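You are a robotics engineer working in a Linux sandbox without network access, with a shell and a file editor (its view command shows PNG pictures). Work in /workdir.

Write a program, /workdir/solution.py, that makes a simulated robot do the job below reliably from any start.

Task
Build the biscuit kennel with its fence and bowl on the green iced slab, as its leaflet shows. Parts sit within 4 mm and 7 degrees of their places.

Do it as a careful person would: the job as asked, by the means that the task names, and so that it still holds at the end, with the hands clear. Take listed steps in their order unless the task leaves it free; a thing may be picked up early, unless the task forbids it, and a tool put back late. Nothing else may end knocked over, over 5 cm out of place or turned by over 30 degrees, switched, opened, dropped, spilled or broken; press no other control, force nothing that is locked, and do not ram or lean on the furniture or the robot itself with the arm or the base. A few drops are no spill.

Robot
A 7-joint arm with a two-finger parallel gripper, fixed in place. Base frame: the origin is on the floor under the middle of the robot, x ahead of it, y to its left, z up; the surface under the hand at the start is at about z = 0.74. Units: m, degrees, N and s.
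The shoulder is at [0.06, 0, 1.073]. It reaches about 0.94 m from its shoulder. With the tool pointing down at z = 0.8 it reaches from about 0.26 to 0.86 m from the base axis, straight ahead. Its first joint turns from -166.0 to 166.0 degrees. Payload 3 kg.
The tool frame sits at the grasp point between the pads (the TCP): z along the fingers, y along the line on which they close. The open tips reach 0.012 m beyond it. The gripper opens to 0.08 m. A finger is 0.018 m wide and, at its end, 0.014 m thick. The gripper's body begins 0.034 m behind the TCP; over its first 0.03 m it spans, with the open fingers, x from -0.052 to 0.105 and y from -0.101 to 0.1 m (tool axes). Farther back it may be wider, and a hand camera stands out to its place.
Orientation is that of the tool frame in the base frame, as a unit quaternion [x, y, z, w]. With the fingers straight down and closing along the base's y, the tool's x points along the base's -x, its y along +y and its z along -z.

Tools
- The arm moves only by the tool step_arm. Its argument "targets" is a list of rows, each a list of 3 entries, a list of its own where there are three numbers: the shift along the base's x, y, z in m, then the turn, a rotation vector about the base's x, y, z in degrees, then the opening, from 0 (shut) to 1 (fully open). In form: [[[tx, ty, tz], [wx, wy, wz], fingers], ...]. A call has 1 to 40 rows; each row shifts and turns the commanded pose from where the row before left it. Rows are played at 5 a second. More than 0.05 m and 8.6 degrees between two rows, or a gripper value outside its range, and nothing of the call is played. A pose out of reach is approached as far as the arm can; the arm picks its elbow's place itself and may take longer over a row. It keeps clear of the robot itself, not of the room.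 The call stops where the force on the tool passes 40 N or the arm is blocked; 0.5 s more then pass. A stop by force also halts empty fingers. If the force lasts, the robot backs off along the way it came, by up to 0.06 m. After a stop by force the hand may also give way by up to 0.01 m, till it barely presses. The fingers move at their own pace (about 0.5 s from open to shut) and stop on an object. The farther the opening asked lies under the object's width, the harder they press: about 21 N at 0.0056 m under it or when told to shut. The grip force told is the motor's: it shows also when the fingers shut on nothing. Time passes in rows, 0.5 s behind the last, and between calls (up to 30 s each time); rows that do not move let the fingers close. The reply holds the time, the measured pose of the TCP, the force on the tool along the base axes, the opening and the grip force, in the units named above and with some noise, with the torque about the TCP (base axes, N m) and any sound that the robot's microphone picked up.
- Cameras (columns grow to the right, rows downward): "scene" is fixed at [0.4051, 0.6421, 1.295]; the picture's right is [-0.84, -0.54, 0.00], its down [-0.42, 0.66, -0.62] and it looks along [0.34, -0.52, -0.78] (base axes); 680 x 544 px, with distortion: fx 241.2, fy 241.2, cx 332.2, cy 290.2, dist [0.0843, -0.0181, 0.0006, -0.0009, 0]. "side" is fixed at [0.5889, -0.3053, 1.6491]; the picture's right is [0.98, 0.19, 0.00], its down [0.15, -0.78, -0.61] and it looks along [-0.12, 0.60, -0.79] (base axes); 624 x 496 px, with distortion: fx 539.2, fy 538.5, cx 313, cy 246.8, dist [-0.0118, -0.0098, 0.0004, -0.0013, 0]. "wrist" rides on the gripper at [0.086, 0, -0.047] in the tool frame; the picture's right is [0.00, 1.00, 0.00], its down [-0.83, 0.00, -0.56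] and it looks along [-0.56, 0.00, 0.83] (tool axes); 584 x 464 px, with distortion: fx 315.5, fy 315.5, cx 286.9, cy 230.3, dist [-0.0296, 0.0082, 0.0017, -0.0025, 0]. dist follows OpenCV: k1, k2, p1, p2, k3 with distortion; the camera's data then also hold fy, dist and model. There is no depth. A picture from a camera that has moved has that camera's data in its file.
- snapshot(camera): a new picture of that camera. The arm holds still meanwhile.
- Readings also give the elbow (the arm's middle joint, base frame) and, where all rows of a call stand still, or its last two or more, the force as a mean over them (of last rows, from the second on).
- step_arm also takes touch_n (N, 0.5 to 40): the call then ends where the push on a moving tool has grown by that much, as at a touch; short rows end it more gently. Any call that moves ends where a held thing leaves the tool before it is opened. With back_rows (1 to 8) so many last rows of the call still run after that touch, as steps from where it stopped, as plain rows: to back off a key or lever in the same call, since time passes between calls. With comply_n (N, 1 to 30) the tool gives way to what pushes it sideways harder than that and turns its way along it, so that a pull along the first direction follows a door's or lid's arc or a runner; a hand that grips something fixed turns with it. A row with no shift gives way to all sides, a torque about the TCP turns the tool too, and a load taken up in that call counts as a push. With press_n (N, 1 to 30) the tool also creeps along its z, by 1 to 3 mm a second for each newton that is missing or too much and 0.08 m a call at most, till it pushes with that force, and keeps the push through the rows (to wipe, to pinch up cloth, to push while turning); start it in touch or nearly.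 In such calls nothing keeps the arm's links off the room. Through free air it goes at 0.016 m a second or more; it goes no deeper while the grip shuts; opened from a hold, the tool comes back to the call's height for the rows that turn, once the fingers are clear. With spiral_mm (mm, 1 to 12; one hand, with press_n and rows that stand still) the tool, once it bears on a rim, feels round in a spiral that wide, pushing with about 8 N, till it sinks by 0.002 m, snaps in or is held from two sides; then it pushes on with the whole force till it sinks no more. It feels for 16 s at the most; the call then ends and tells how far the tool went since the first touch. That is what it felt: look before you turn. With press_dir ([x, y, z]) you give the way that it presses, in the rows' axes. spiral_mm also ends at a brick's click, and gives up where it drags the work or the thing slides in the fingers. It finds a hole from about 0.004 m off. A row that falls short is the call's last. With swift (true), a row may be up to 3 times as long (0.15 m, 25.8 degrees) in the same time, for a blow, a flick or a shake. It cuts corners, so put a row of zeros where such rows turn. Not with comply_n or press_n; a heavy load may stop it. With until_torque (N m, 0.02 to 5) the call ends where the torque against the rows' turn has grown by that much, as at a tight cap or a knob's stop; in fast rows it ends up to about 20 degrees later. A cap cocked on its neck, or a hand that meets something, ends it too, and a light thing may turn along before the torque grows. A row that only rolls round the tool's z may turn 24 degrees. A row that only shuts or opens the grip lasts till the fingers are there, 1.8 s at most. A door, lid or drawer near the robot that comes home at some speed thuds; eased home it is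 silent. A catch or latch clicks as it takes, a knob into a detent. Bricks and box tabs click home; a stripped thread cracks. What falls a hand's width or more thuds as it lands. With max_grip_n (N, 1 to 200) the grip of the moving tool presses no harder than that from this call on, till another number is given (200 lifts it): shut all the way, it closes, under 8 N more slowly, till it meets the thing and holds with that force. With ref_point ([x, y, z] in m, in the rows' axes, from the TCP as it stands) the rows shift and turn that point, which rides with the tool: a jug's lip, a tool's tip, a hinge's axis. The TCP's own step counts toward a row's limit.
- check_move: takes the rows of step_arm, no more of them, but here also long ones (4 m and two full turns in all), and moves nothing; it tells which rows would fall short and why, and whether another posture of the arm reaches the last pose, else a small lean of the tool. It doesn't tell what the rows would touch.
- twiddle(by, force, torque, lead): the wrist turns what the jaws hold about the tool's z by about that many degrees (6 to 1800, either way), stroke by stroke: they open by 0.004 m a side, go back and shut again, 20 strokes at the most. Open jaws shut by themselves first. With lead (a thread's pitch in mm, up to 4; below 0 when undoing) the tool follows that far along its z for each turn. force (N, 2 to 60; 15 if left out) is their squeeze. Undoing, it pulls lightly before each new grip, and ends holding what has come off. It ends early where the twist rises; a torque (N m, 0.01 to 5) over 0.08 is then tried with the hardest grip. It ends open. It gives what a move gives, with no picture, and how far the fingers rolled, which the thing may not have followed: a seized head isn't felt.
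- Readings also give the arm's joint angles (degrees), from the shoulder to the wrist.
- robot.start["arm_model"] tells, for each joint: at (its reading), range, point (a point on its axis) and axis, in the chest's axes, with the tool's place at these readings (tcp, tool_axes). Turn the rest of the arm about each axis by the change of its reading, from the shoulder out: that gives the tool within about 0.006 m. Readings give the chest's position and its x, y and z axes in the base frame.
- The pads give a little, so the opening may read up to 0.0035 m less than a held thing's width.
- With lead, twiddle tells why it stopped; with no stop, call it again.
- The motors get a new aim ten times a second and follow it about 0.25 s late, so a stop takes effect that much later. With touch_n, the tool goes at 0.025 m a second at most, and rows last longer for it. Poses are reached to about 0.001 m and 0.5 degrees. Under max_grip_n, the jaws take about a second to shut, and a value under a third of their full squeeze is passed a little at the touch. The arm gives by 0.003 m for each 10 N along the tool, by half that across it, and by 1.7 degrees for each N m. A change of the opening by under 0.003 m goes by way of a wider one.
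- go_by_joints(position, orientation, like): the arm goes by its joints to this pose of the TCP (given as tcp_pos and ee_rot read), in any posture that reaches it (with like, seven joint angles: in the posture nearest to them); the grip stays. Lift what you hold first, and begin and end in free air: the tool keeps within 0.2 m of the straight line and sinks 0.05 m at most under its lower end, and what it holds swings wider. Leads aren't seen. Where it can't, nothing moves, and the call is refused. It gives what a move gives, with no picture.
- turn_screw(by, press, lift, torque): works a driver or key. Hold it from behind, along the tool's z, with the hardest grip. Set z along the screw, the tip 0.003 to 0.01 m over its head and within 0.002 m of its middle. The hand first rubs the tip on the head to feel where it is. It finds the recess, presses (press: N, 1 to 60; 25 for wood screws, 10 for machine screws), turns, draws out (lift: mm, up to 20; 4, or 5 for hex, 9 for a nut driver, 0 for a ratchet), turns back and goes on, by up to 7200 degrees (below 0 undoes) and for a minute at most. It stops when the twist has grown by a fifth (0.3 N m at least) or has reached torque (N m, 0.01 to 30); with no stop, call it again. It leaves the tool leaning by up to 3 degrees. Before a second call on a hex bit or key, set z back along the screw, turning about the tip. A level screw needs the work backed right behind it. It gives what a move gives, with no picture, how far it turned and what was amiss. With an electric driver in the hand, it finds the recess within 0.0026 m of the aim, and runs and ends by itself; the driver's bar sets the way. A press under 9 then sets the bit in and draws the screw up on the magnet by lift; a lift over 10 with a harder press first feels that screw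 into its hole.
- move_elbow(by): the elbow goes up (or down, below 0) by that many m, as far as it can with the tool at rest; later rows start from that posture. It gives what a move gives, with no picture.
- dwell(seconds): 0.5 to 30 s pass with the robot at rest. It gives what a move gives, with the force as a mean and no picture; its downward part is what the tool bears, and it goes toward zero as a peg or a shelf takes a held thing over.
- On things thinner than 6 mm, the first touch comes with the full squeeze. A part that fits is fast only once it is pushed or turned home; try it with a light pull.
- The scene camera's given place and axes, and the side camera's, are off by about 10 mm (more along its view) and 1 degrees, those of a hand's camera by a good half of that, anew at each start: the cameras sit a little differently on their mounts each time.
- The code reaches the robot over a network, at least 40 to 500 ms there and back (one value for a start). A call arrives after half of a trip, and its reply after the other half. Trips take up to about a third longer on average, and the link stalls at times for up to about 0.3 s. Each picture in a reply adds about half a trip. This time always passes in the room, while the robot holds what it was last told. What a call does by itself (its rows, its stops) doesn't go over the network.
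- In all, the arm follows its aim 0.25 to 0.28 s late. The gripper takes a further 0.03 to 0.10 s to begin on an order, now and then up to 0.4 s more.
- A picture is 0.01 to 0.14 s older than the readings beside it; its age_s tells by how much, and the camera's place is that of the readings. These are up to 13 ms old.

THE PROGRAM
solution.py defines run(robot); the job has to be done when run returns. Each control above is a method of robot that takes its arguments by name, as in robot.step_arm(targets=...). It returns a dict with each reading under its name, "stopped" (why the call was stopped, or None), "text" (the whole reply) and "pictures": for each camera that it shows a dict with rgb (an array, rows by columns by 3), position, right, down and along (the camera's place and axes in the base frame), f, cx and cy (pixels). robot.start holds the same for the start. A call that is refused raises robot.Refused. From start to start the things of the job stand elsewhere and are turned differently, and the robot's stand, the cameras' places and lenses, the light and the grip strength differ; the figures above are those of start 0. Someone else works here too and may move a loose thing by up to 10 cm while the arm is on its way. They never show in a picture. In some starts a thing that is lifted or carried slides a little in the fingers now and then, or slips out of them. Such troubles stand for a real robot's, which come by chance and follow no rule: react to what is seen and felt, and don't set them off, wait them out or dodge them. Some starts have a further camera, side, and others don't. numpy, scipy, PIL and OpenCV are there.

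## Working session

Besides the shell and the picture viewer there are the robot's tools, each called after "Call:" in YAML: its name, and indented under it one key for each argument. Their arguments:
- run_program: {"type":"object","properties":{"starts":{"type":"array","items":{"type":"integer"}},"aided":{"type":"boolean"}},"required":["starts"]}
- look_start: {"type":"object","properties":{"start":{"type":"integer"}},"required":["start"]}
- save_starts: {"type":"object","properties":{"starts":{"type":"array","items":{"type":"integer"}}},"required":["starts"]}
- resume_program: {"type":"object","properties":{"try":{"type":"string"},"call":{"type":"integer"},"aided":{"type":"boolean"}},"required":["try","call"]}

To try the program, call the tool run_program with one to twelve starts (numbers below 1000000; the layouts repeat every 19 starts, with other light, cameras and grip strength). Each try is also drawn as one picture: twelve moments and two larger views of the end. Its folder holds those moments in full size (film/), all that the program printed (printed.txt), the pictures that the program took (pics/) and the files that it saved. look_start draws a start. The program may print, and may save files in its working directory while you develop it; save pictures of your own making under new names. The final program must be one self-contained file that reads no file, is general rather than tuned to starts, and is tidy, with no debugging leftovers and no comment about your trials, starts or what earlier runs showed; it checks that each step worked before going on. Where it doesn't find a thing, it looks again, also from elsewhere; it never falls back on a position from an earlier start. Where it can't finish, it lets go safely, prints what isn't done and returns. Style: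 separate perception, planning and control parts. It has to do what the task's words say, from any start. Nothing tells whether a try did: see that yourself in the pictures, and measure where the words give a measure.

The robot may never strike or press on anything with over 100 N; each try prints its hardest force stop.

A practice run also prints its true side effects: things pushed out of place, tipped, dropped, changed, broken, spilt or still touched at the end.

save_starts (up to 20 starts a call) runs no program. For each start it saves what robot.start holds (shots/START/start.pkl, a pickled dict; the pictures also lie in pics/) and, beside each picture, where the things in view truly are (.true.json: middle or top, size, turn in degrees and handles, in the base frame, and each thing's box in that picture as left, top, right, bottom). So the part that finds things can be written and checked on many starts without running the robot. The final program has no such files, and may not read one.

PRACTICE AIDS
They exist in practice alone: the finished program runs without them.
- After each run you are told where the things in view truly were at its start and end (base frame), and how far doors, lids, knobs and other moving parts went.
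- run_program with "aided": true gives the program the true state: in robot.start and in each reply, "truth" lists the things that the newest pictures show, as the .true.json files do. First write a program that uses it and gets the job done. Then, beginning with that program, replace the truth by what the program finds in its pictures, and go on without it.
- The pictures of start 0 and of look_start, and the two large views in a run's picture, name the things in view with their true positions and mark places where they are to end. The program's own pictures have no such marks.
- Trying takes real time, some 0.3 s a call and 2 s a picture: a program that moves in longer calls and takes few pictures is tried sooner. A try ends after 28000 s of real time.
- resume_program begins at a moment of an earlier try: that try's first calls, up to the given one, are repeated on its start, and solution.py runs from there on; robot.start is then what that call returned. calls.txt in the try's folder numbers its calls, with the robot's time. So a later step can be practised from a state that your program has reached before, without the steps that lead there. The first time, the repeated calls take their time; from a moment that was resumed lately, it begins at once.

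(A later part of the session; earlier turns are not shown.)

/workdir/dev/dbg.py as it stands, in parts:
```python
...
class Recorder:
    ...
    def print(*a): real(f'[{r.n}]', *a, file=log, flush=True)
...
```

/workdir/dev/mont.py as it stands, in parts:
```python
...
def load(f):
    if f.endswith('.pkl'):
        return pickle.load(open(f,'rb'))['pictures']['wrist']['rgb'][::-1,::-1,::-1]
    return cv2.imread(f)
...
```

Call:
run_program:
  starts: [80,81,82,83,84,85,86,87]
  aided: true

```text
start 80: the program ran to its end; ended at 922 s after 450 calls; force stops 0; side effects: none; picture: runs/015_start80/film.png
truly, at the start (base frame, m): closed biscuit gable middle [0.525, 0.627, 0.799], turned -45.0 degrees; biscuit doorway gable middle [0.472, 0.574, 0.799], turned -45.0 degrees; biscuit side wall middle [0.419, 0.521, 0.78], turned -45.0 degrees; biscuit side wall middle [0.366, 0.468, 0.78], turned -45.0 degrees; dark biscuit roof middle [0.847, 0.263, 0.761], turned -45.0 degrees; dark biscuit roof middle [0.921, 0.189, 0.761], turned -45.0 degrees; red striped ridge stick middle [0.808, 0.146, 0.763], turned 45.0 degrees; green striped fence post middle [0.582, 0.196, 0.774], turned 165.0 degrees; green striped fence post middle [0.633, 0.241, 0.774], turned -134.0 degrees; green striped fence post middle [0.503, 0.613, 0.774], turned -103.0 degrees; green striped fence post middle [0.79, 0.289, 0.774], turned -156.0 degrees; pink wafer rail middle [0.769, 0.108, 0.76], turned -45.0 degrees; pink wafer rail middle [0.73, 0.069, 0.76], turned -45.0 degrees; little carob bowl middle [0.665, 0.15, 0.758], turned 84.0 degrees
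truly, at the end (base frame, m): closed biscuit gable middle [0.67, 0.462, 0.817], turned -45.0 degrees; biscuit doorway gable middle [0.614, 0.405, 0.817], turned -45.0 degrees; biscuit side wall middle [0.67, 0.405, 0.798], turned -135.0 degrees; biscuit side wall middle [0.614, 0.461, 0.798], turned -134.0 degrees; dark biscuit roof middle [0.617, 0.459, 0.857], turned 135.0 degrees; dark biscuit roof middle [0.667, 0.407, 0.857], turned -45.0 degrees; red striped ridge stick middle [0.642, 0.433, 0.873], turned 135.0 degrees; green striped fence post middle [0.738, 0.301, 0.792], turned -149.0 degrees; green striped fence post middle [0.649, 0.323, 0.792], turned -127.0 degrees; green striped fence post middle [0.795, 0.357, 0.792], turned -163.0 degrees; green striped fence post middle [0.705, 0.267, 0.792], turned -125.0 degrees; pink wafer rail middle [0.766, 0.329, 0.805], turned 45.0 degrees; pink wafer rail middle [0.678, 0.295, 0.805], turned 135.0 degrees; little carob bowl middle [0.732, 0.362, 0.776], turned 132.0 degrees; iced lawn slab middle [0.674, 0.394, 0.763], turned -45.0 degrees; white baking board middle [0.635, 0.355, 0.751], turned -45.0 degrees

start 81: the program ran to its end; ended at 1503 s after 566 calls; force stops 0; side effects: none; picture: runs/015_start81/film.png
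truly, at the start (base frame, m): closed biscuit gable middle [0.525, 0.627, 0.799], turned -45.0 degrees; biscuit doorway gable middle [0.472, 0.574, 0.799], turned -45.0 degrees; biscuit side wall middle [0.419, 0.521, 0.78], turned -45.0 degrees; biscuit side wall middle [0.366, 0.468, 0.78], turned -45.0 degrees; dark biscuit roof middle [0.847, 0.263, 0.761], turned -45.0 degrees; dark biscuit roof middle [0.921, 0.189, 0.761], turned -45.0 degrees; red striped ridge stick middle [0.808, 0.146, 0.763], turned 45.0 degrees; green striped fence post middle [0.398, 0.384, 0.774], turned 140.0 degrees; green striped fence post middle [0.654, 0.209, 0.774], turned -162.0 degrees; green striped fence post middle [0.54, 0.342, 0.774], turned -112.0 degrees; green striped fence post middle [0.662, 0.113, 0.774], turned 24.0 degrees; pink wafer rail middle [0.769, 0.107, 0.76], turned -45.0 degrees; pink wafer rail middle [0.73, 0.069, 0.76], turned -45.0 degrees; little carob bowl middle [0.469, 0.303, 0.758], turned 169.0 degrees; white baking board middle [0.635, 0.355, 0.751], turned -45.0 degrees; iced lawn slab middle [0.674, 0.394, 0.763], turned -45.0 degrees
truly, at the end (base frame, m): closed biscuit gable middle [0.67, 0.461, 0.817], turned -45.0 degrees; biscuit doorway gable middle [0.614, 0.404, 0.817], turned -45.0 degrees; biscuit side wall middle [0.67, 0.404, 0.798], turned -135.0 degrees; biscuit side wall middle [0.613, 0.461, 0.798], turned -135.0 degrees; dark biscuit roof middle [0.616, 0.458, 0.857], turned 135.0 degrees; dark biscuit roof middle [0.668, 0.408, 0.857], turned -45.0 degrees; red striped ridge stick middle [0.643, 0.433, 0.873], turned 135.0 degrees; green striped fence post middle [0.718, 0.313, 0.774], turned 99.0 degrees; green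 striped fence post middle [0.705, 0.267, 0.792], turned -122.0 degrees; green striped fence post middle [0.648, 0.323, 0.792], turned -112.0 degrees; green striped fence post middle [0.739, 0.301, 0.792], turned 92.0 degrees; pink wafer rail middle [0.769, 0.107, 0.76], turned -45.0 degrees; pink wafer rail middle [0.73, 0.069, 0.76], turned -45.0 degrees; little carob bowl middle [0.732, 0.361, 0.776], turned -147.0 degrees; iced lawn slab middle [0.674, 0.394, 0.763], turned -45.0 degrees; white baking board middle [0.635, 0.355, 0.751], turned -45.0 degrees

start 82: the program ran to its end; ended at 2223 s after 1042 calls; force stops 0; side effects: none; picture: runs/015_start82/film.png
truly, at the start (base frame, m): closed biscuit gable middle [0.348, 0.663, 0.799], turned -45.0 degrees; biscuit doorway gable middle [0.295, 0.61, 0.799], turned -45.0 degrees; biscuit side wall middle [0.242, 0.557, 0.78], turned -45.0 degrees; biscuit side wall middle [0.189, 0.504, 0.78], turned -45.0 degrees; dark biscuit roof middle [0.67, 0.299, 0.761], turned -45.0 degrees; dark biscuit roof middle [0.737, 0.125, 0.761], turned -45.0 degrees; red striped ridge stick middle [0.631, 0.182, 0.763], turned 45.0 degrees; green striped fence post middle [0.339, 0.312, 0.774], turned -45.0 degrees; green striped fence post middle [0.279, 0.353, 0.774], turned -69.0 degrees; green striped fence post middle [0.467, 0.195, 0.774], turned 143.0 degrees; green striped fence post middle [0.467, 0.258, 0.774], turned -32.0 degrees; pink wafer rail middle [0.592, 0.143, 0.76], turned -45.0 degrees; pink wafer rail middle [0.554, 0.104, 0.76], turned -45.0 degrees; little carob bowl middle [0.665, 0.051, 0.758], turned 120.0 degrees; white baking board middle [0.458, 0.391, 0.751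], turned -45.0 degrees; iced lawn slab middle [0.497, 0.429, 0.763], turned -45.0 degrees
truly, at the end (base frame, m): closed biscuit gable middle [0.754, 0.208, 0.799], turned -135.0 degrees; biscuit doorway gable middle [0.338, 0.539, 0.798], turned -135.0 degrees; biscuit side wall middle [0.341, 0.479, 0.792], turned 135.0 degrees; biscuit side wall middle [0.397, 0.536, 0.792], turned 135.0 degrees; dark biscuit roof middle [0.419, 0.6, 0.77], turned 46.0 degrees; dark biscuit roof middle [0.669, 0.263, 0.761], turned -136.0 degrees; red striped ridge stick middle [0.631, 0.182, 0.763], turned 45.0 degrees; green striped fence post middle [0.339, 0.312, 0.774], turned -45.0 degrees; green striped fence post middle [0.279, 0.353, 0.774], turned -69.0 degrees; green striped fence post middle [0.467, 0.195, 0.774], turned 143.0 degrees; green striped fence post middle [0.467, 0.258, 0.774], turned -32.0 degrees; pink wafer rail middle [0.593, 0.143, 0.76], turned -45.0 degrees; pink wafer rail middle [0.554, 0.104, 0.76], turned -45.0 degrees; little carob bowl middle [0.665, 0.051, 0.758], turned 120.0 degrees; iced lawn slab middle [0.503, 0.421, 0.763], turned -45.0 degrees; biscuit kennel leaflet middle [0.663, 0.595, 0.873], turned -45.0 degrees

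start 83: the program ran to its end; ended at 1527 s after 668 calls; force stops 0; side effects: none; picture: runs/015_start83/film.png
truly, at the start (base frame, m): closed biscuit gable middle [0.525, 0.557, 0.799], turned -45.0 degrees; biscuit doorway gable middle [0.472, 0.504, 0.799], turned -45.0 degrees; biscuit side wall middle [0.419, 0.451, 0.78], turned -45.0 degrees; biscuit side wall middle [0.366, 0.398, 0.78], turned -45.0 degrees; dark biscuit roof middle [0.847, 0.193, 0.761], turned -45.0 degrees; dark biscuit roof middle [0.946, 0.043, 0.761], turned -40.0 degrees; red striped ridge stick middle [0.808, 0.076, 0.763], turned 45.0 degrees; green striped fence post middle [0.416, 0.279, 0.774], turned 70.0 degrees; green striped fence post middle [0.341, 0.473, 0.774], turned 167.0 degrees; green striped fence post middle [0.433, 0.322, 0.774], turned -38.0 degrees; green striped fence post middle [0.358, 0.359, 0.774], turned -68.0 degrees; pink wafer rail middle [0.769, 0.037, 0.76], turned -45.0 degrees; pink wafer rail middle [0.73, -0.002, 0.76], turned -45.0 degrees; little carob bowl middle [0.478, 0.193, 0.755], turned 29.0 degrees; white baking board middle [0.635, 0.285, 0.751], turned -45.0 degrees
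truly, at the end (base frame, m): closed biscuit gable middle [0.671, 0.39, 0.817], turned -45.0 degrees; biscuit doorway gable middle [0.614, 0.334, 0.817], turned -45.0 degrees; biscuit side wall middle [0.671, 0.333, 0.798], turned -135.0 degrees; biscuit side wall middle [0.614, 0.39, 0.798], turned -135.0 degrees; dark biscuit roof middle [0.616, 0.387, 0.857], turned -45.0 degrees; dark biscuit roof middle [0.668, 0.337, 0.857], turned -45.0 degrees; red striped ridge stick middle [0.643, 0.362, 0.873], turned -45.0 degrees; green striped fence post middle [0.705, 0.197, 0.792], turned 84.0 degrees; green striped fence post middle [0.795, 0.287, 0.792], turned 49.0 degrees; green striped fence post middle [0.648, 0.253, 0.792], turned 173.0 degrees; green striped fence post middle [0.739, 0.23, 0.792], turned -53.0 degrees; pink wafer rail middle [0.767, 0.257, 0.805], turned 45.0 degrees; pink wafer rail middle [0.677, 0.225, 0.805], turned 135.0 degrees; little carob bowl middle [0.732, 0.291, 0.776], turned -40.0 degrees; iced lawn slab middle [0.674, 0.323, 0.763], turned -45.0 degrees; white baking board middle [0.635, 0.285, 0.751], turned -45.0 degrees

start 84: the program ran to its end; ended at 1084 s after 493 calls; force stops 0; side effects: none; picture: runs/015_start84/film.png
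truly, at the start (base frame, m): closed biscuit gable middle [0.384, 0.627, 0.799], turned -45.0 degrees; biscuit doorway gable middle [0.331, 0.574, 0.799], turned -45.0 degrees; biscuit side wall middle [0.278, 0.521, 0.78], turned -45.0 degrees; biscuit side wall middle [0.225, 0.468, 0.78], turned -45.0 degrees; dark biscuit roof middle [0.706, 0.263, 0.761], turned -45.0 degrees; dark biscuit roof middle [0.78, 0.189, 0.761], turned -45.0 degrees; red striped ridge stick middle [0.666, 0.146, 0.763], turned 45.0 degrees; green striped fence post middle [0.323, 0.441, 0.774], turned -153.0 degrees; green striped fence post middle [0.19, 0.443, 0.774], turned -102.0 degrees; green striped fence post middle [0.322, 0.299, 0.774], turned 24.0 degrees; green striped fence post middle [0.287, 0.403, 0.774], turned -43.0 degrees; pink wafer rail middle [0.628, 0.107, 0.76], turned -45.0 degrees; pink wafer rail middle [0.589, 0.069, 0.76], turned -45.0 degrees; little carob bowl middle [0.424, 0.268, 0.759], turned -5.0 degrees; white baking board middle [0.494, 0.355, 0.751], turned -45.0 degrees
truly, at the end (base frame, m): closed biscuit gable middle [0.528, 0.461, 0.817], turned -45.0 degrees; biscuit doorway gable middle [0.472, 0.404, 0.817], turned -45.0 degrees; biscuit side wall middle [0.528, 0.405, 0.798], turned -135.0 degrees; biscuit side wall middle [0.472, 0.461, 0.798], turned -135.0 degrees; dark biscuit roof middle [0.474, 0.457, 0.857], turned -45.0 degrees; dark biscuit roof middle [0.525, 0.407, 0.857], turned -45.0 degrees; red striped ridge stick middle [0.5, 0.433, 0.873], turned -45.0 degrees; green striped fence post middle [0.563, 0.267, 0.792], turned -123.0 degrees; green striped fence post middle [0.653, 0.357, 0.792], turned -177.0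 degrees; green striped fence post middle [0.506, 0.324, 0.792], turned -7.0 degrees; green striped fence post middle [0.597, 0.301, 0.792], turned -43.0 degrees; pink wafer rail middle [0.624, 0.329, 0.805], turned 45.0 degrees; pink wafer rail middle [0.534, 0.295, 0.805], turned 135.0 degrees; little carob bowl middle [0.589, 0.361, 0.776], turned -7.0 degrees; iced lawn slab middle [0.532, 0.394, 0.763], turned -45.0 degrees; white baking board middle [0.493, 0.355, 0.751], turned -45.0 degrees

start 85: the program ran to its end; ended at 2068 s after 952 calls; force stops 0; side effects: kennel lawn broken; picture: runs/015_start85/film.png
truly, at the start (base frame, m): closed biscuit gable middle [0.49, 0.521, 0.799], turned -45.0 degrees; biscuit doorway gable middle [0.437, 0.468, 0.799], turned -45.0 degrees; biscuit side wall middle [0.384, 0.415, 0.78], turned -45.0 degrees; biscuit side wall middle [0.331, 0.362, 0.78], turned -45.0 degrees; dark biscuit roof middle [0.812, 0.157, 0.761], turned -45.0 degrees; dark biscuit roof middle [0.88, 0.057, 0.761], turned -48.0 degrees; red striped ridge stick middle [0.772, 0.04, 0.763], turned 45.0 degrees; green striped fence post middle [0.528, 0.173, 0.774], turned -174.0 degrees; green striped fence post middle [0.305, 0.313, 0.774], turned -160.0 degrees; green striped fence post middle [0.415, 0.342, 0.774], turned -111.0 degrees; green striped fence post middle [0.588, 0.115, 0.774], turned 116.0 degrees; pink wafer rail middle [0.734, 0.002, 0.76], turned -45.0 degrees; pink wafer rail middle [0.695, -0.037, 0.76], turned -45.0 degrees; little carob bowl middle [0.841, -0.047, 0.758], turned -148.0 degrees
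truly, at the end (base frame, m): closed biscuit gable middle [0.658, 0.335, 0.814], turned -46.0 degrees; biscuit doorway gable middle [0.601, 0.28, 0.814], turned -46.0 degrees; biscuit side wall middle [0.657, 0.28, 0.795], turned -136.0 degrees; biscuit side wall middle [0.601, 0.337, 0.795], turned -136.0 degrees; dark biscuit roof middle [0.614, 0.343, 0.853], turned -46.0 degrees; dark biscuit roof middle [0.563, 0.388, 0.77], turned 134.0 degrees; red striped ridge stick middle [0.773, 0.039, 0.763], turned 45.0 degrees; green striped fence post middle [0.529, 0.173, 0.774], turned -174.0 degrees; green striped fence post middle [0.306, 0.313, 0.774], turned -160.0 degrees; green striped fence post middle [0.416, 0.341, 0.774], turned -111.0 degrees; green striped fence post middle [0.588, 0.115, 0.774], turned 116.0 degrees; pink wafer rail middle [0.735, 0.001, 0.76], turned -45.0 degrees; pink wafer rail middle [0.696, -0.038, 0.76], turned -45.0 degrees; little carob bowl middle [0.841, -0.048, 0.758], turned -148.0 degrees; iced lawn slab middle [0.66, 0.269, 0.762], turned -46.0 degrees; white baking board middle [0.6, 0.248, 0.751], turned -45.0 degrees

start 86: the program ran to its end; ended at 1153 s after 376 calls; force stops 0; side effects: none; picture: runs/015_start86/film.png
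truly, at the start (base frame, m): closed biscuit gable middle [0.49, 0.733, 0.799], turned -45.0 degrees; biscuit doorway gable middle [0.437, 0.68, 0.799], turned -45.0 degrees; biscuit side wall middle [0.384, 0.627, 0.78], turned -45.0 degrees; biscuit side wall middle [0.331, 0.574, 0.78], turned -45.0 degrees; dark biscuit roof middle [0.812, 0.369, 0.761], turned -45.0 degrees; dark biscuit roof middle [0.881, 0.237, 0.761], turned 31.0 degrees; red striped ridge stick middle [0.772, 0.252, 0.763], turned 45.0 degrees; green striped fence post middle [0.267, 0.546, 0.765], turned -21.0 degrees; green striped fence post middle [0.405, 0.389, 0.765], turned 6.0 degrees; green striped fence post middle [0.475, 0.376, 0.774], turned 66.0 degrees; green striped fence post middle [0.621, 0.263, 0.774], turned 25.0 degrees; pink wafer rail middle [0.734, 0.214, 0.76], turned -45.0 degrees; pink wafer rail middle [0.695, 0.175, 0.76], turned -45.0 degrees; little carob bowl middle [0.554, 0.28, 0.758], turned -102.0 degrees; white baking board middle [0.599, 0.461, 0.751], turned -45.0 degrees; iced lawn slab middle [0.638, 0.5, 0.763], turned -45.0 degrees
truly, at the end (base frame, m): closed biscuit gable middle [0.635, 0.567, 0.817], turned -45.0 degrees; biscuit doorway gable middle [0.578, 0.511, 0.817], turned -45.0 degrees; biscuit side wall middle [0.635, 0.511, 0.798], turned -135.0 degrees; biscuit side wall middle [0.578, 0.567, 0.798], turned -135.0 degrees; dark biscuit roof middle [0.581, 0.564, 0.857], turned -45.0 degrees; dark biscuit roof middle [0.632, 0.513, 0.857], turned -45.0 degrees; red striped ridge stick middle [0.648, 0.457, 0.78], turned 133.0 degrees; green striped fence post middle [0.267, 0.546, 0.765], turned -21.0 degrees; green striped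 fence post middle [0.405, 0.389, 0.765], turned 6.0 degrees; green striped fence post middle [0.475, 0.376, 0.774], turned 66.0 degrees; green striped fence post middle [0.621, 0.263, 0.774], turned 25.0 degrees; pink wafer rail middle [0.734, 0.214, 0.76], turned -45.0 degrees; pink wafer rail middle [0.695, 0.175, 0.76], turned -45.0 degrees; little carob bowl middle [0.554, 0.28, 0.758], turned -102.0 degrees; iced lawn slab middle [0.638, 0.5, 0.763], turned -45.0 degrees; white baking board middle [0.599, 0.461, 0.751], turned -45.0 degrees

start 87: the program ran to its end; ended at 510 s after 212 calls; force stops 0; side effects: none; picture: runs/015_start87/film.png
truly, at the start (base frame, m): closed biscuit gable middle [0.384, 0.698, 0.799], turned -45.0 degrees; biscuit doorway gable middle [0.331, 0.645, 0.799], turned -45.0 degrees; biscuit side wall middle [0.278, 0.592, 0.78], turned -45.0 degrees; biscuit side wall middle [0.225, 0.539, 0.78], turned -45.0 degrees; dark biscuit roof middle [0.706, 0.334, 0.761], turned -45.0 degrees; dark biscuit roof middle [0.78, 0.26, 0.761], turned -45.0 degrees; red striped ridge stick middle [0.666, 0.217, 0.763], turned 45.0 degrees; green striped fence post middle [0.327, 0.373, 0.774], turned 138.0 degrees; green striped fence post middle [0.192, 0.526, 0.774], turned 30.0 degrees; green striped fence post middle [0.386, 0.628, 0.774], turned -125.0 degrees; green striped fence post middle [0.657, 0.369, 0.774], turned -131.0 degrees; pink wafer rail middle [0.628, 0.178, 0.76], turned -45.0 degrees; pink wafer rail middle [0.589, 0.14, 0.76], turned -45.0 degrees; little carob bowl middle [0.235, 0.435, 0.755], turned -13.0 degrees
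truly, at the end (base frame, m): closed biscuit gable middle [0.528, 0.532, 0.817], turned -45.0 degrees; biscuit doorway gable middle [0.472, 0.476, 0.817], turned -45.0 degrees; biscuit side wall middle [0.55, 0.227, 0.807], turned -133.0 degrees; biscuit side wall middle [0.225, 0.539, 0.78], turned -45.0 degrees; dark biscuit roof middle [0.706, 0.334, 0.761], turned -45.0 degrees; dark biscuit roof middle [0.78, 0.26, 0.761], turned -45.0 degrees; red striped ridge stick middle [0.666, 0.217, 0.763], turned 45.0 degrees; green striped fence post middle [0.327, 0.373, 0.774], turned 138.0 degrees; green striped fence post middle [0.192, 0.526, 0.774], turned 30.0 degrees; green striped fence post middle [0.386, 0.628, 0.774], turned -125.0 degrees; green striped fence post middle [0.657, 0.369, 0.774], turned -131.0 degrees; pink wafer rail middle [0.628, 0.178, 0.76], turned -45.0 degrees; pink wafer rail middle [0.589, 0.14, 0.76], turned -45.0 degrees; little carob bowl middle [0.235, 0.435, 0.755], turned -13.0 degrees; white baking board middle [0.493, 0.426, 0.751], turned -45.0 degrees; iced lawn slab middle [0.532, 0.465, 0.763], turned -45.0 degrees
```

```bash
cd /workdir; for s in 80 81 83 84 86 87; do echo "== $s"; grep "Setback\|END\|Traceback\|PARK\|stuck\|!!\|SLAB\|Not done\|Error\|Giving" runs/015_start$s/log.txt | cut -c1-230; done
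```

```text
== 80
[222] Setback: INJECTED drop at row 5/27.
[345] Setback: INJECTED drop at row 3/40.
[448] END [] clock 921.7 calls 448 cpu 154
== 81
[123] Setback: stopped in row 16: the held thing left the tool; the commanded pose is now the measured one.
[242] Setback: INJECTED drop at row 8/30.
[289] Setback: INJECTED drop at row 13/30.
[331] Setback: INJECTED drop at row 3/36.
[427] Setback: INJECTED drop at row 10/26.
[469] Setback: INJECTED drop at row 26/40.
[561] Not done: post 4, side rail, front rail.
[561] END ['post 4'] clock 1502.6 calls 561 cpu 711
== 83
[106] Setback: INJECTED drop at row 15/34.
[204] Setback: INJECTED drop at row 16/25.
[267] left wall: side wall PARK side wall [ 120.  -120.    -0.2] yaw 30.0 tilt 0.0 q 1.00 cost 5.1 from [-163.    -7.7   30.7] w 8 h 126 lean 8 post [166.  43. -37.] h 30 lean 8 post [175.  43.  24.]
[272]    SLAB MOVED [-1.6 -0.  -0.  -0.   0.  -0.1] 0.6769262901994139 0.8807526354052594
[287]    SLAB MOVED [ 1.5  0.5 -0.  -0.   0.   0. ] 0.3926569667636555 0.9061444601903198
[318]    SLAB MOVED [ 0.  -1.1 -0.   0.  -0.   0.2] 0.47350521560580566 0.7342533455453664
[340] Setback: INJECTED drop at row 8/35.
[371]    SLAB MOVED [ 0.2  0.8  0.   0.  -0.  -0.1] 0.6656369186344037 0.9580336669202071
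[435] Setback: the post does not sit in the fingers.
[517] Setback: INJECTED drop at row 10/40.
[567] Setback: the post does not sit in the fingers.
[590] Setback: INJECTED drop at row 3/24.
[633]    SLAB MOVED [-0.7  0.1  0.  -0.  -0.  -0.1] 0.7904136296195393 1.0264215526993372
[663] END [] clock 1526.5 calls 663 cpu 342
== 84
[87] Setback: INJECTED drop at row 22/26.
[271]      stuck 10 [0.1 1.2 0.6] [ 0.7 -0.4  0.5  0.   0.   0.1]
[281] Setback: INJECTED drop at row 17/25.
[332]    SLAB MOVED [-0.8 -0.3 -0.   0.   0.  -0.2] 0.7051287419190078 1.1229554882861066
[440] Setback: INJECTED drop at row 8/40.
[490] END [] clock 1083.4 calls 490 cpu 192
== 86
[104] Setback: INJECTED drop at row 1/34.
[273] Setback: INJECTED drop at row 21/30.
[374] Not done: ridge stick, bowl, post 1, post 2, post 3, post 4, side rail, front rail.
[374] END ['ridge stick'] clock 1152.4 calls 374 cpu 1173
== 87
[80] Setback: INJECTED drop at row 21/26.
[106] Setback: INJECTED drop at row 27/34.
[171] right wall: side wall PARK side wall [180.  -69.   57.7] yaw 26.6 tilt 90.0 q 1.00 cost 8.4 from [-16.7  54.4  99.6] w 61.6 h 83 lean 40 post [201.  23. -12.] h 180 lean 68 post [264.  55. -70.]
[197] Setback: the arm fell short.
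[200] Setback: the arm fell short.
[202] Setback: the arm fell short.
[204] Setback: the arm fell short.
[205] Setback: the arm fell short.
[207] Setback: the arm fell short.
[208] Setback: the arm fell short.
[209] Setback: the arm fell short.
[210] Not done: right wall, left wall, left roof, right roof, ridge stick, bowl, post 1, post 2, post 3, post 4, side rail, front rail.
[210] END ['right wall'] clock 510.2 calls 210 cpu 137
```

```bash
cd /workdir; for s in 85; do echo "== $s"; grep -v "examine\|gripped\|held \[" runs/015_start$s/log.txt | cut -c1-210 | head -90; done
```

```text
== 85
[49]    review 0 []
[49] back gable: closed gable to seat cost 1.1 from [-270.   115.    49.5] w 8 h 180 lean 0 post [130.  43. -85.] h 180 lean 0 post [ 131.   45. -103.]
[60] Setback: INJECTED drop at row 5/26.
[71]    review 0 []
[71] back gable: closed gable to seat cost 1.1 from [-270.1  114.7   49.6] w 8 h 180 lean 0 post [131.  43. -84.] h 180 lean 0 post [ 131.   45. -103.]
[88]      touch (0, 0) -0.3 [ 0.4  0.1 -0.3  0.1  0.1 -0.1] [-1.  -0.3  0.2]
[94]    seated [0.7 0. ]
[94] front gable: doorway gable to seat cost 1.1 from [-270.2   40.    49.5] w 8 h 180 lean 0 post [205.  34. -84.] h 180 lean 0 post [ 209.   36. -105.]
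[109]      touch (0, 0) -0.3 [-0.5  0.1 -0.3 -0.1  0.1 -0.1] [-0.4 -0.4  1.4]
[115]    seated [0.6 0.1]
[115] right wall: side wall to seat cost 1.1 from [-270.2  -34.9   30.4] w 8 h 180 lean 0 post [276.  24. -83.] h 90 lean 0 post [157.  39. -18.]
[132]      touch (0, 0) 39.3 [ 0.2  0.4 39.3  0.2 -0.  -0. ] [-0.8  0.   1.2]
[134]      touch (0, 0) 37.4 [-0.1  1.2 37.4 -2.1 -0.5  0.1] [ 0.2 -0.1  1.4]
[136]      touch (0, 0) 36.8 [-0.1  1.5 36.8 -2.8 -0.6  0.1] [-0.8  0.9  3. ]
[144]      touch (0, 0) -2.9 [-0.3  0.3 -2.9 -0.  -0.2  0. ] [ 0.4  0.1 -0.5]
[150]    seated [0.2 0.2]
[150] left wall: side wall to seat cost 1.1 from [-270.3 -109.9   30.6] w 8 h 180 lean 0 post [349.  17. -82.] h 90 lean 0 post [177.  36. -11.]
[166]      touch (0, 0) -0.6 [ 0.7  0.3 -0.6  0.2 -0.2  0.1] [ 0.6 -0.  -0.2]
[172]    seated [1.6 0. ]
[172] left roof: roof to seat cost 3.6 from [215.   85.   12.1] w 18 h 105 lean 0 post [ 32.  54. -48.] h 105 lean 35 post [188.  42. -13.]
[183] Setback: INJECTED drop at row 30/36.
[193]    review 1 ['side wall [-88.8  61.   18.3] yaw 90.0 tilt 0.0 q 0.50']
[247]    review 1 ['side wall [-88.8  61.   18.3] yaw 90.0 tilt 0.0 q 0.50']
[247] left roof: roof to seat cost 4.4 from [333.9  62.   12.3] w 18 h -3 lean 24 post [20. 44. 63.] h 180 lean 11 post [185.  39. -97.]
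[268]      touch (0, 0) 21.5 [ 0.   1.5 21.5  0.  -0.   0.1] [-1.2 -0.9  4.5]
[274]      touch (0, 0) 23.0 [ 0.   0.6 23.   0.  -0.   0. ] [-0.1  0.5  1. ]
[276]      touch (0, 0) 22.3 [-0.6 -0.3 22.3  0.2  0.1  0.1] [-2.   0.7  2.1]
[280]      touch (-2.5, 0) 23.9 [-0.1  0.  23.9  0.  -0.   0. ] [ 0.1 -1.3  0.9]
[282]      touch (-2.5, 0) 23.2 [ 0.4  0.2 23.2  0.1  0.1  0. ] [-2.1 -0.8  2.9]
[288]      touch (2.5, 0) 22.1 [-0.8  0.9 22.1 -0.   0.1 -0.1] [-1.1  0.4  1.1]
[290]      touch (2.5, 0) 21.3 [-0.8  0.8 21.3  0.1  0.1  0. ] [-0.9  0.2  0.8]
[294]      touch (0, 2.5) 22.8 [-0.2  0.1 22.8 -0.4 -0.  -0.1] [-0.3 -1.6  1. ]
[296]      touch (0, 2.5) 22.0 [-0.9 -0.2 22.   0.  -0.1 -0. ] [-2.5  0.4  2.8]
[301]      touch (0, -2.5) 22.4 [-1.1  0.9 22.4 -0.1 -0.  -0.1] [ 0.2 -0.2  1.4]
[303]      touch (0, -2.5) 21.7 [-0.9  0.6 21.7  0.  -0.1 -0. ] [-0.8  0.5  2.4]
[308]      touch (0, 0) 22.8 [-0.1 -0.6 22.8 -0.2 -0.1 -0.1] [-1.3 -0.3  0.7]
[310]      touch (0, 0) 21.9 [-0.9  0.  21.9  0.1 -0.2 -0. ] [-0.5  0.5  4.1]
[317]      touch (-3, 2.5) 23.8 [ 0.1  0.4 23.8 -0.1  0.1  0.1] [-0.4 -0.5  0.5]
[323]      touch (3, -2.5) 21.5 [-0.9  0.2 21.5  0.  -0.2 -0.2] [-1.5  0.2  2.5]
[325]      touch (3, -2.5) 20.8 [-1.3  0.3 20.8  0.1 -0.1 -0.2] [-0.3 -0.1  2.6]
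[331]      touch (-3, -2.5) 23.3 [-0.4  0.2 23.3  0.1 -0.3 -0.3] [-1.3 -0.6  0.4]
[337]      touch (3, 2.5) 21.6 [-0.3  1.3 21.6 -0.  -0.1 -0. ] [-0.2  0.5  1. ]
[339]      touch (3, 2.5) 21.2 [-0.7  0.6 21.2  0.1 -0.1 -0. ] [-1.1  0.5  1.1]
[345]      touch (-5, 0) 23.6 [-0.3 -0.5 23.6  0.1 -0.   0.1] [-0.1  0.1  1.7]
[350]      touch (5, 0) 20.2 [-1.9  0.1 20.2  0.1 -0.   0.1] [-0.6 -0.9  0. ]
[352]      touch (5, 0) 19.8 [-2.7  0.8 19.8  0.1 -0.2  0.1] [-0.6  0.   2.1]
[354] Setback: the roof does not go in.
[387]    review 1 ['side wall [-88.8  61.   18.3] yaw 90.0 tilt 0.0 q 0.50']
[387] left roof: roof to seat cost 7.7 from [200.4  79.6   6.5] w 18 h 90 lean 0 post [ 44.  51. -33.] h 90 lean 35 post [188.  42.   2.]
[392] left roof: roof to seat cost 3.7 from [195.6  82.1  11.6] w 18 h 106 lean 0 post [ 45.  51. -48.] h 105 lean 35 post [188.  42. -13.]
[410]      touch (0, 0) 22.2 [-2.3  2.7 22.2  0.2  0.1  0. ] [-2.6 -0.2  4.8]
[417]      touch (0, 0) 23.9 [-0.4  0.4 23.9 -0.1 -0.1 -0.1] [-0.6 -1.3  1.6]
[419]      touch (0, 0) 21.8 [-3.   0.7 21.8 -0.1 -0.2 -0.1] [-2.1  0.5  0. ]
[421]      touch (0, 0) 21.1 [-4.4  0.6 21.1 -0.2 -0.1 -0.1] [-0.5 -0.4  0.7]
[426]      touch (-2.5, 0) 24.0 [-0.7  0.1 24.  -0.1 -0.1 -0.1] [-2.4  0.   0.5]
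[432]      touch (2.5, 0) 24.1 [ 0.7 -0.3 24.1 -0.1  0.3 -0.1] [-0.6 -0.3  0.8]
[434]      touch (2.5, 0) 22.8 [-1.2 -1.2 22.8 -0.1  0.3 -0.1] [-1.9  0.4  0.7]
[436]      touch (2.5, 0) 22.0 [-3.2 -1.6 22.  -0.1  0.4 -0. ] [ 0.2  0.5 -0.2]
[442]      touch (0, 2.5) 22.3 [-0.2 -0.2 22.3  0.  -0.1 -0.2] [-0.4  0.6  0.6]
[444]      touch (0, 2.5) 20.3 [-2.7 -1.  20.3  0.1 -0.1 -0.2] [-2.8  0.5  0.8]
[446]      touch (0, 2.5) 18.7 [-4.8 -2.1 18.7  0.1 -0.6 -0.3] [-1.7  0.6  0.6]
[448]      touch (0, 2.5) 15.3 [-8.5 -1.9 15.3  0.1 -0.6 -0.1] [-2.9 -0.2  2. ]
[456]      touch (0, -2.5) 20.5 [-0.9  0.4 20.5  0.5  0.3 -0.2] [-2.8  1.   3.4]
[462]      touch (0, 0) 20.5 [-0.5 -0.2 20.5  0.1 -0.1  0.1] [-0.4  0.1  0. ]
[464]      touch (0, 0) 17.8 [-2.5 -0.3 17.8  0.3 -0.   0.1] [-2.6  1.5  2.4]
[466]      touch (0, 0) 16.5 [-5.1 -0.7 16.5  0.1 -0.2  0.1] [-1.1 -0.1  1.6]
[468]      touch (0, 0) 14.0 [-8.7 -0.9 14.   0.1 -0.6  0.2] [-1.6 -0.4  1. ]
[472]    SLAB MOVED [ 6.8  0.5 -0.   0.   0.  -0.2] 0.21357785993487857 0.7559564550198733
[477]      touch (-3, 2.5) 20.2 [-0.   0.1 20.2  0.3  0.1  0.1] [-2.8 -0.6  2. ]
[482]      touch (3, -2.5) 23.3 [ 0.2  0.2 23.3 -0.2 -0.2  0. ] [-0.6  0.6  1.5]
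[485]      touch (-3, -2.5) 24.9 [-0.1  0.7 24.9 -0.2 -0.2  0. ] [-0.6 -0.1  0.3]
[487]      touch (-3, -2.5) 22.2 [-2.4  1.  22.2 -0.1 -0.   0.1] [-3.3 -0.   1.3]
[489]      touch (-3, -2.5) 20.4 [-4.8  0.9 20.4 -0.  -0.3  0.1] [-0.9 -0.5  1.9]
[491]      touch (-3, -2.5) 18.9 [-7.1  0.5 18.9  0.  -0.2  0.1] [-1.9  0.6 -0.2]
[495]    SLAB MOVED [ 3.  0.  0. -0. -0. -0.] 0.4494689670688163 0.8410351521013143
[499]      touch (3, 2.5) 21.9 [-0.5 -0.8 21.9 -0.1 -0.2 -0.2] [-0.5  0.2  0.6]
[505]      touch (-5, 0) 24.7 [-0.2 -0.  24.7 -0.1  0.2  0.1] [-1.  -0.7  0.1]
[511]      touch (5, 0) 22.8 [-0.9  1.  22.8  0.1  0.1 -0.1] [-1.1 -0.4  1.2]
[513]      touch (5, 0) 20.4 [-3.2  1.1 20.4  0.1  0.2 -0.1] [-2.6  1.5  0.3]
[515]      touch (5, 0) 19.3 [-5.3  1.7 19.3  0.1 -0.4 -0.2] [-0.7  0.1  0.9]
[517] Setback: the roof does not go in.
[546]    review 1 ['side wall [-88.8  61.   18.3] yaw 90.0 tilt 0.0 q 0.50']
[546] left roof: roof to seat cost 3.6 from [221.   58.5  12.1] w 18 h 89 lean 8 post [ 67.  40. -37.] h 180 lean 27 post [187.  40. -91.]
[549]    SLAB MOVED [ 1.5  0.1 -0.  -0.   0.  -0.3] 0.3655427210395925 0.7559501243393711
[564]      touch (0, 0) 23.2 [-1.4  2.2 23.2  0.3 -0.2 -0.1] [-2.  -1.1  6.5]
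[570]      touch (0, 0) 20.5 [ 0.1  0.3 20.5 -0.1  0.  -0. ] [-0.1  0.3  1.7]
[572]      touch (0, 0) 19.2 [-0.5 -0.5 19.2 -0.1  0.1  0.1] [-2.5  0.3  2.5]
[574]      touch (0, 0) 19.0 [-1.5 -0.9 19.  -0.1  0.  -0. ] [-1.8  0.6  1.5]
[578]      touch (-2.5, 0) 20.8 [-0.2 -0.1 20.8 -0.1  0.  -0. ] [-0.7  0.1  0.9]
[580]      touch (-2.5, 0) 19.3 [-0.7 -1.1 19.3 -0.1 -0.1 -0.1] [-0.1  0.6  1.8]
```

```bash
cd /workdir; grep -v "examine\|gripped\|held \[\|touch (" runs/015_start85/log.txt | cut -c1-210 | tail -n +30; cat dev/t23.py dev/t21.py dev/t22.py; ls runs/015_start85; python - <<'EOF'
import pickle
with open('/workdir/runs/015_start85/rec.pkl','rb') as f:
    while True:
        try: e=pickle.load(f)
        except EOFError: break
        t=e['reply'].get('text','')
        l=[x for x in t.split('\n') if 'sound' in x or 'crack' in x or 'thud' in x]
        if l: print(e.get('n'),e.get('tag'),l,e['reply'].get('wrist_force'))
EOF
```

```text
[681] left roof: roof to seat cost 3.6 from [220.6  56.6  12.2] w 18 h 89 lean 8 post [ 68.  39. -37.] h 180 lean 27 post [186.  40. -91.]
[781] Setback: the roof does not go in.
[808]    review 0 ['side wall [-88.8  61.   18.3] yaw 90.0 tilt 0.0 q 0.50', 'roof [-32.   55.9  18.4] yaw 90.0 tilt 0.0 q 0.39']
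[808] left roof: roof to seat cost 3.9 from [-176.2   60.7   12.4] w 18 h 1 lean 8 post [178.  31.  90.] h 180 lean 27 post [186.  40. -91.]
[949] Setback: the roof is not where it was.
[950] Not done: right roof, ridge stick, bowl, post 1, post 2, post 3, post 4, side rail, front rail.
[950] END ['right roof'] clock 2068.0 calls 950 cpu 321
from lib import *
run=sys.argv[1]; a,b=int(sys.argv[2]),int(sys.argv[3]); ims=[]
for e in stream(run):
    if a<=e.get('n',-1)<=b:
        r=e['reply']
        if 'tcp_pos' in r:
            T=inverse(e['board'])@frame(Rotation.from_quat(r['ee_rot']).as_matrix(),np.array(r['tcp_pos'])*1000)
            print(e['n'],'/'.join(e['tag'][2:]),'t',r['clock'],T[:3,3].round(1),'h %.0f lean %.0f'%(split_turn(T)[0],length(split_turn(T)[1])),'F',(np.array(r['wrist_force'])@e['board'][:3,:3]).round(1),'op',round(r['opening']*1000,1),r['grip_force'],len(e['args'].get('targets',[])),r['stopped'])
            if len(sys.argv)>4: print(r['text'])
        elif e['call']=='snapshot':
            print(e['n'],'snapshot',[(t['name'],apply(inverse(e['board']),np.array(t['centre'])*1000).round(1),t['yaw'],t['tilt']) for t in r.get('truth',[]) if 'board' in t['name'] or 'bowl' in t['name'] or 'slab' in t['name']])
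            ims.append(bgr(view_of(e))[::-1,::-1])
if ims: sheet(ims,min(3,len(ims)))
from lib import *
run=sys.argv[1]; ns=[int(a) for a in sys.argv[2:]]
for e in stream(run):
    if e.get('n') in ns:
        print('---',e['n'],e['call'],e['tag'])
        for n,p,s in e['things']:
            t=Thing(KINDS[n],p); print('   ',show(t),'mid',t.middle.round(1),'SEATED' if s else '')
        print('  held',e['held'])
        for t in from_truth(e['reply'].get('truth',[]),e['board']): print('   T',t.kind.name,t.middle.round(1),'yaw',round(bearing(t.pose[:3,0]),1),'tilt',t.tilt)
from lib import *
# truth changes over time
run=sys.argv[1]; last={}; prevn={}
F=None
for e in stream(run):
    if 'board' in e and e.get('n',0)>60 and F is None: F=e['board']
for e in stream(run):
    r=e['reply']
    if 'truth' not in r or not r.get('pictures'): continue
    for t in r['truth']:
        p=apply(inverse(F),np.array(t['centre'])*1000); k=t['name']
        old=last.setdefault(k,[])
        near=[o for o in old if length(o[0]-p)<2.5 and abs(o[1]-t['tilt'])<3]
        if near: near[0][2]=e.get('n',0)
        else:
            if e.get('n',0)>48: print(e.get('n'),'t=%.0f'%r.get('clock',0),'/'.join(e['tag'][1:]),k,p.round(1),'yaw',t['yaw']+45,'tilt',t['tilt'])
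            old.append([p,t['tilt'],e.get('n',0)])
for k,o in last.items():
    if len(sys.argv)>2 and sys.argv[2] in k: print(k,[(a.round(),b,c) for a,b,c in o])
calls.txt
film
film.png
log.txt
pics
printed.txt
rec.pkl
solution.py
```

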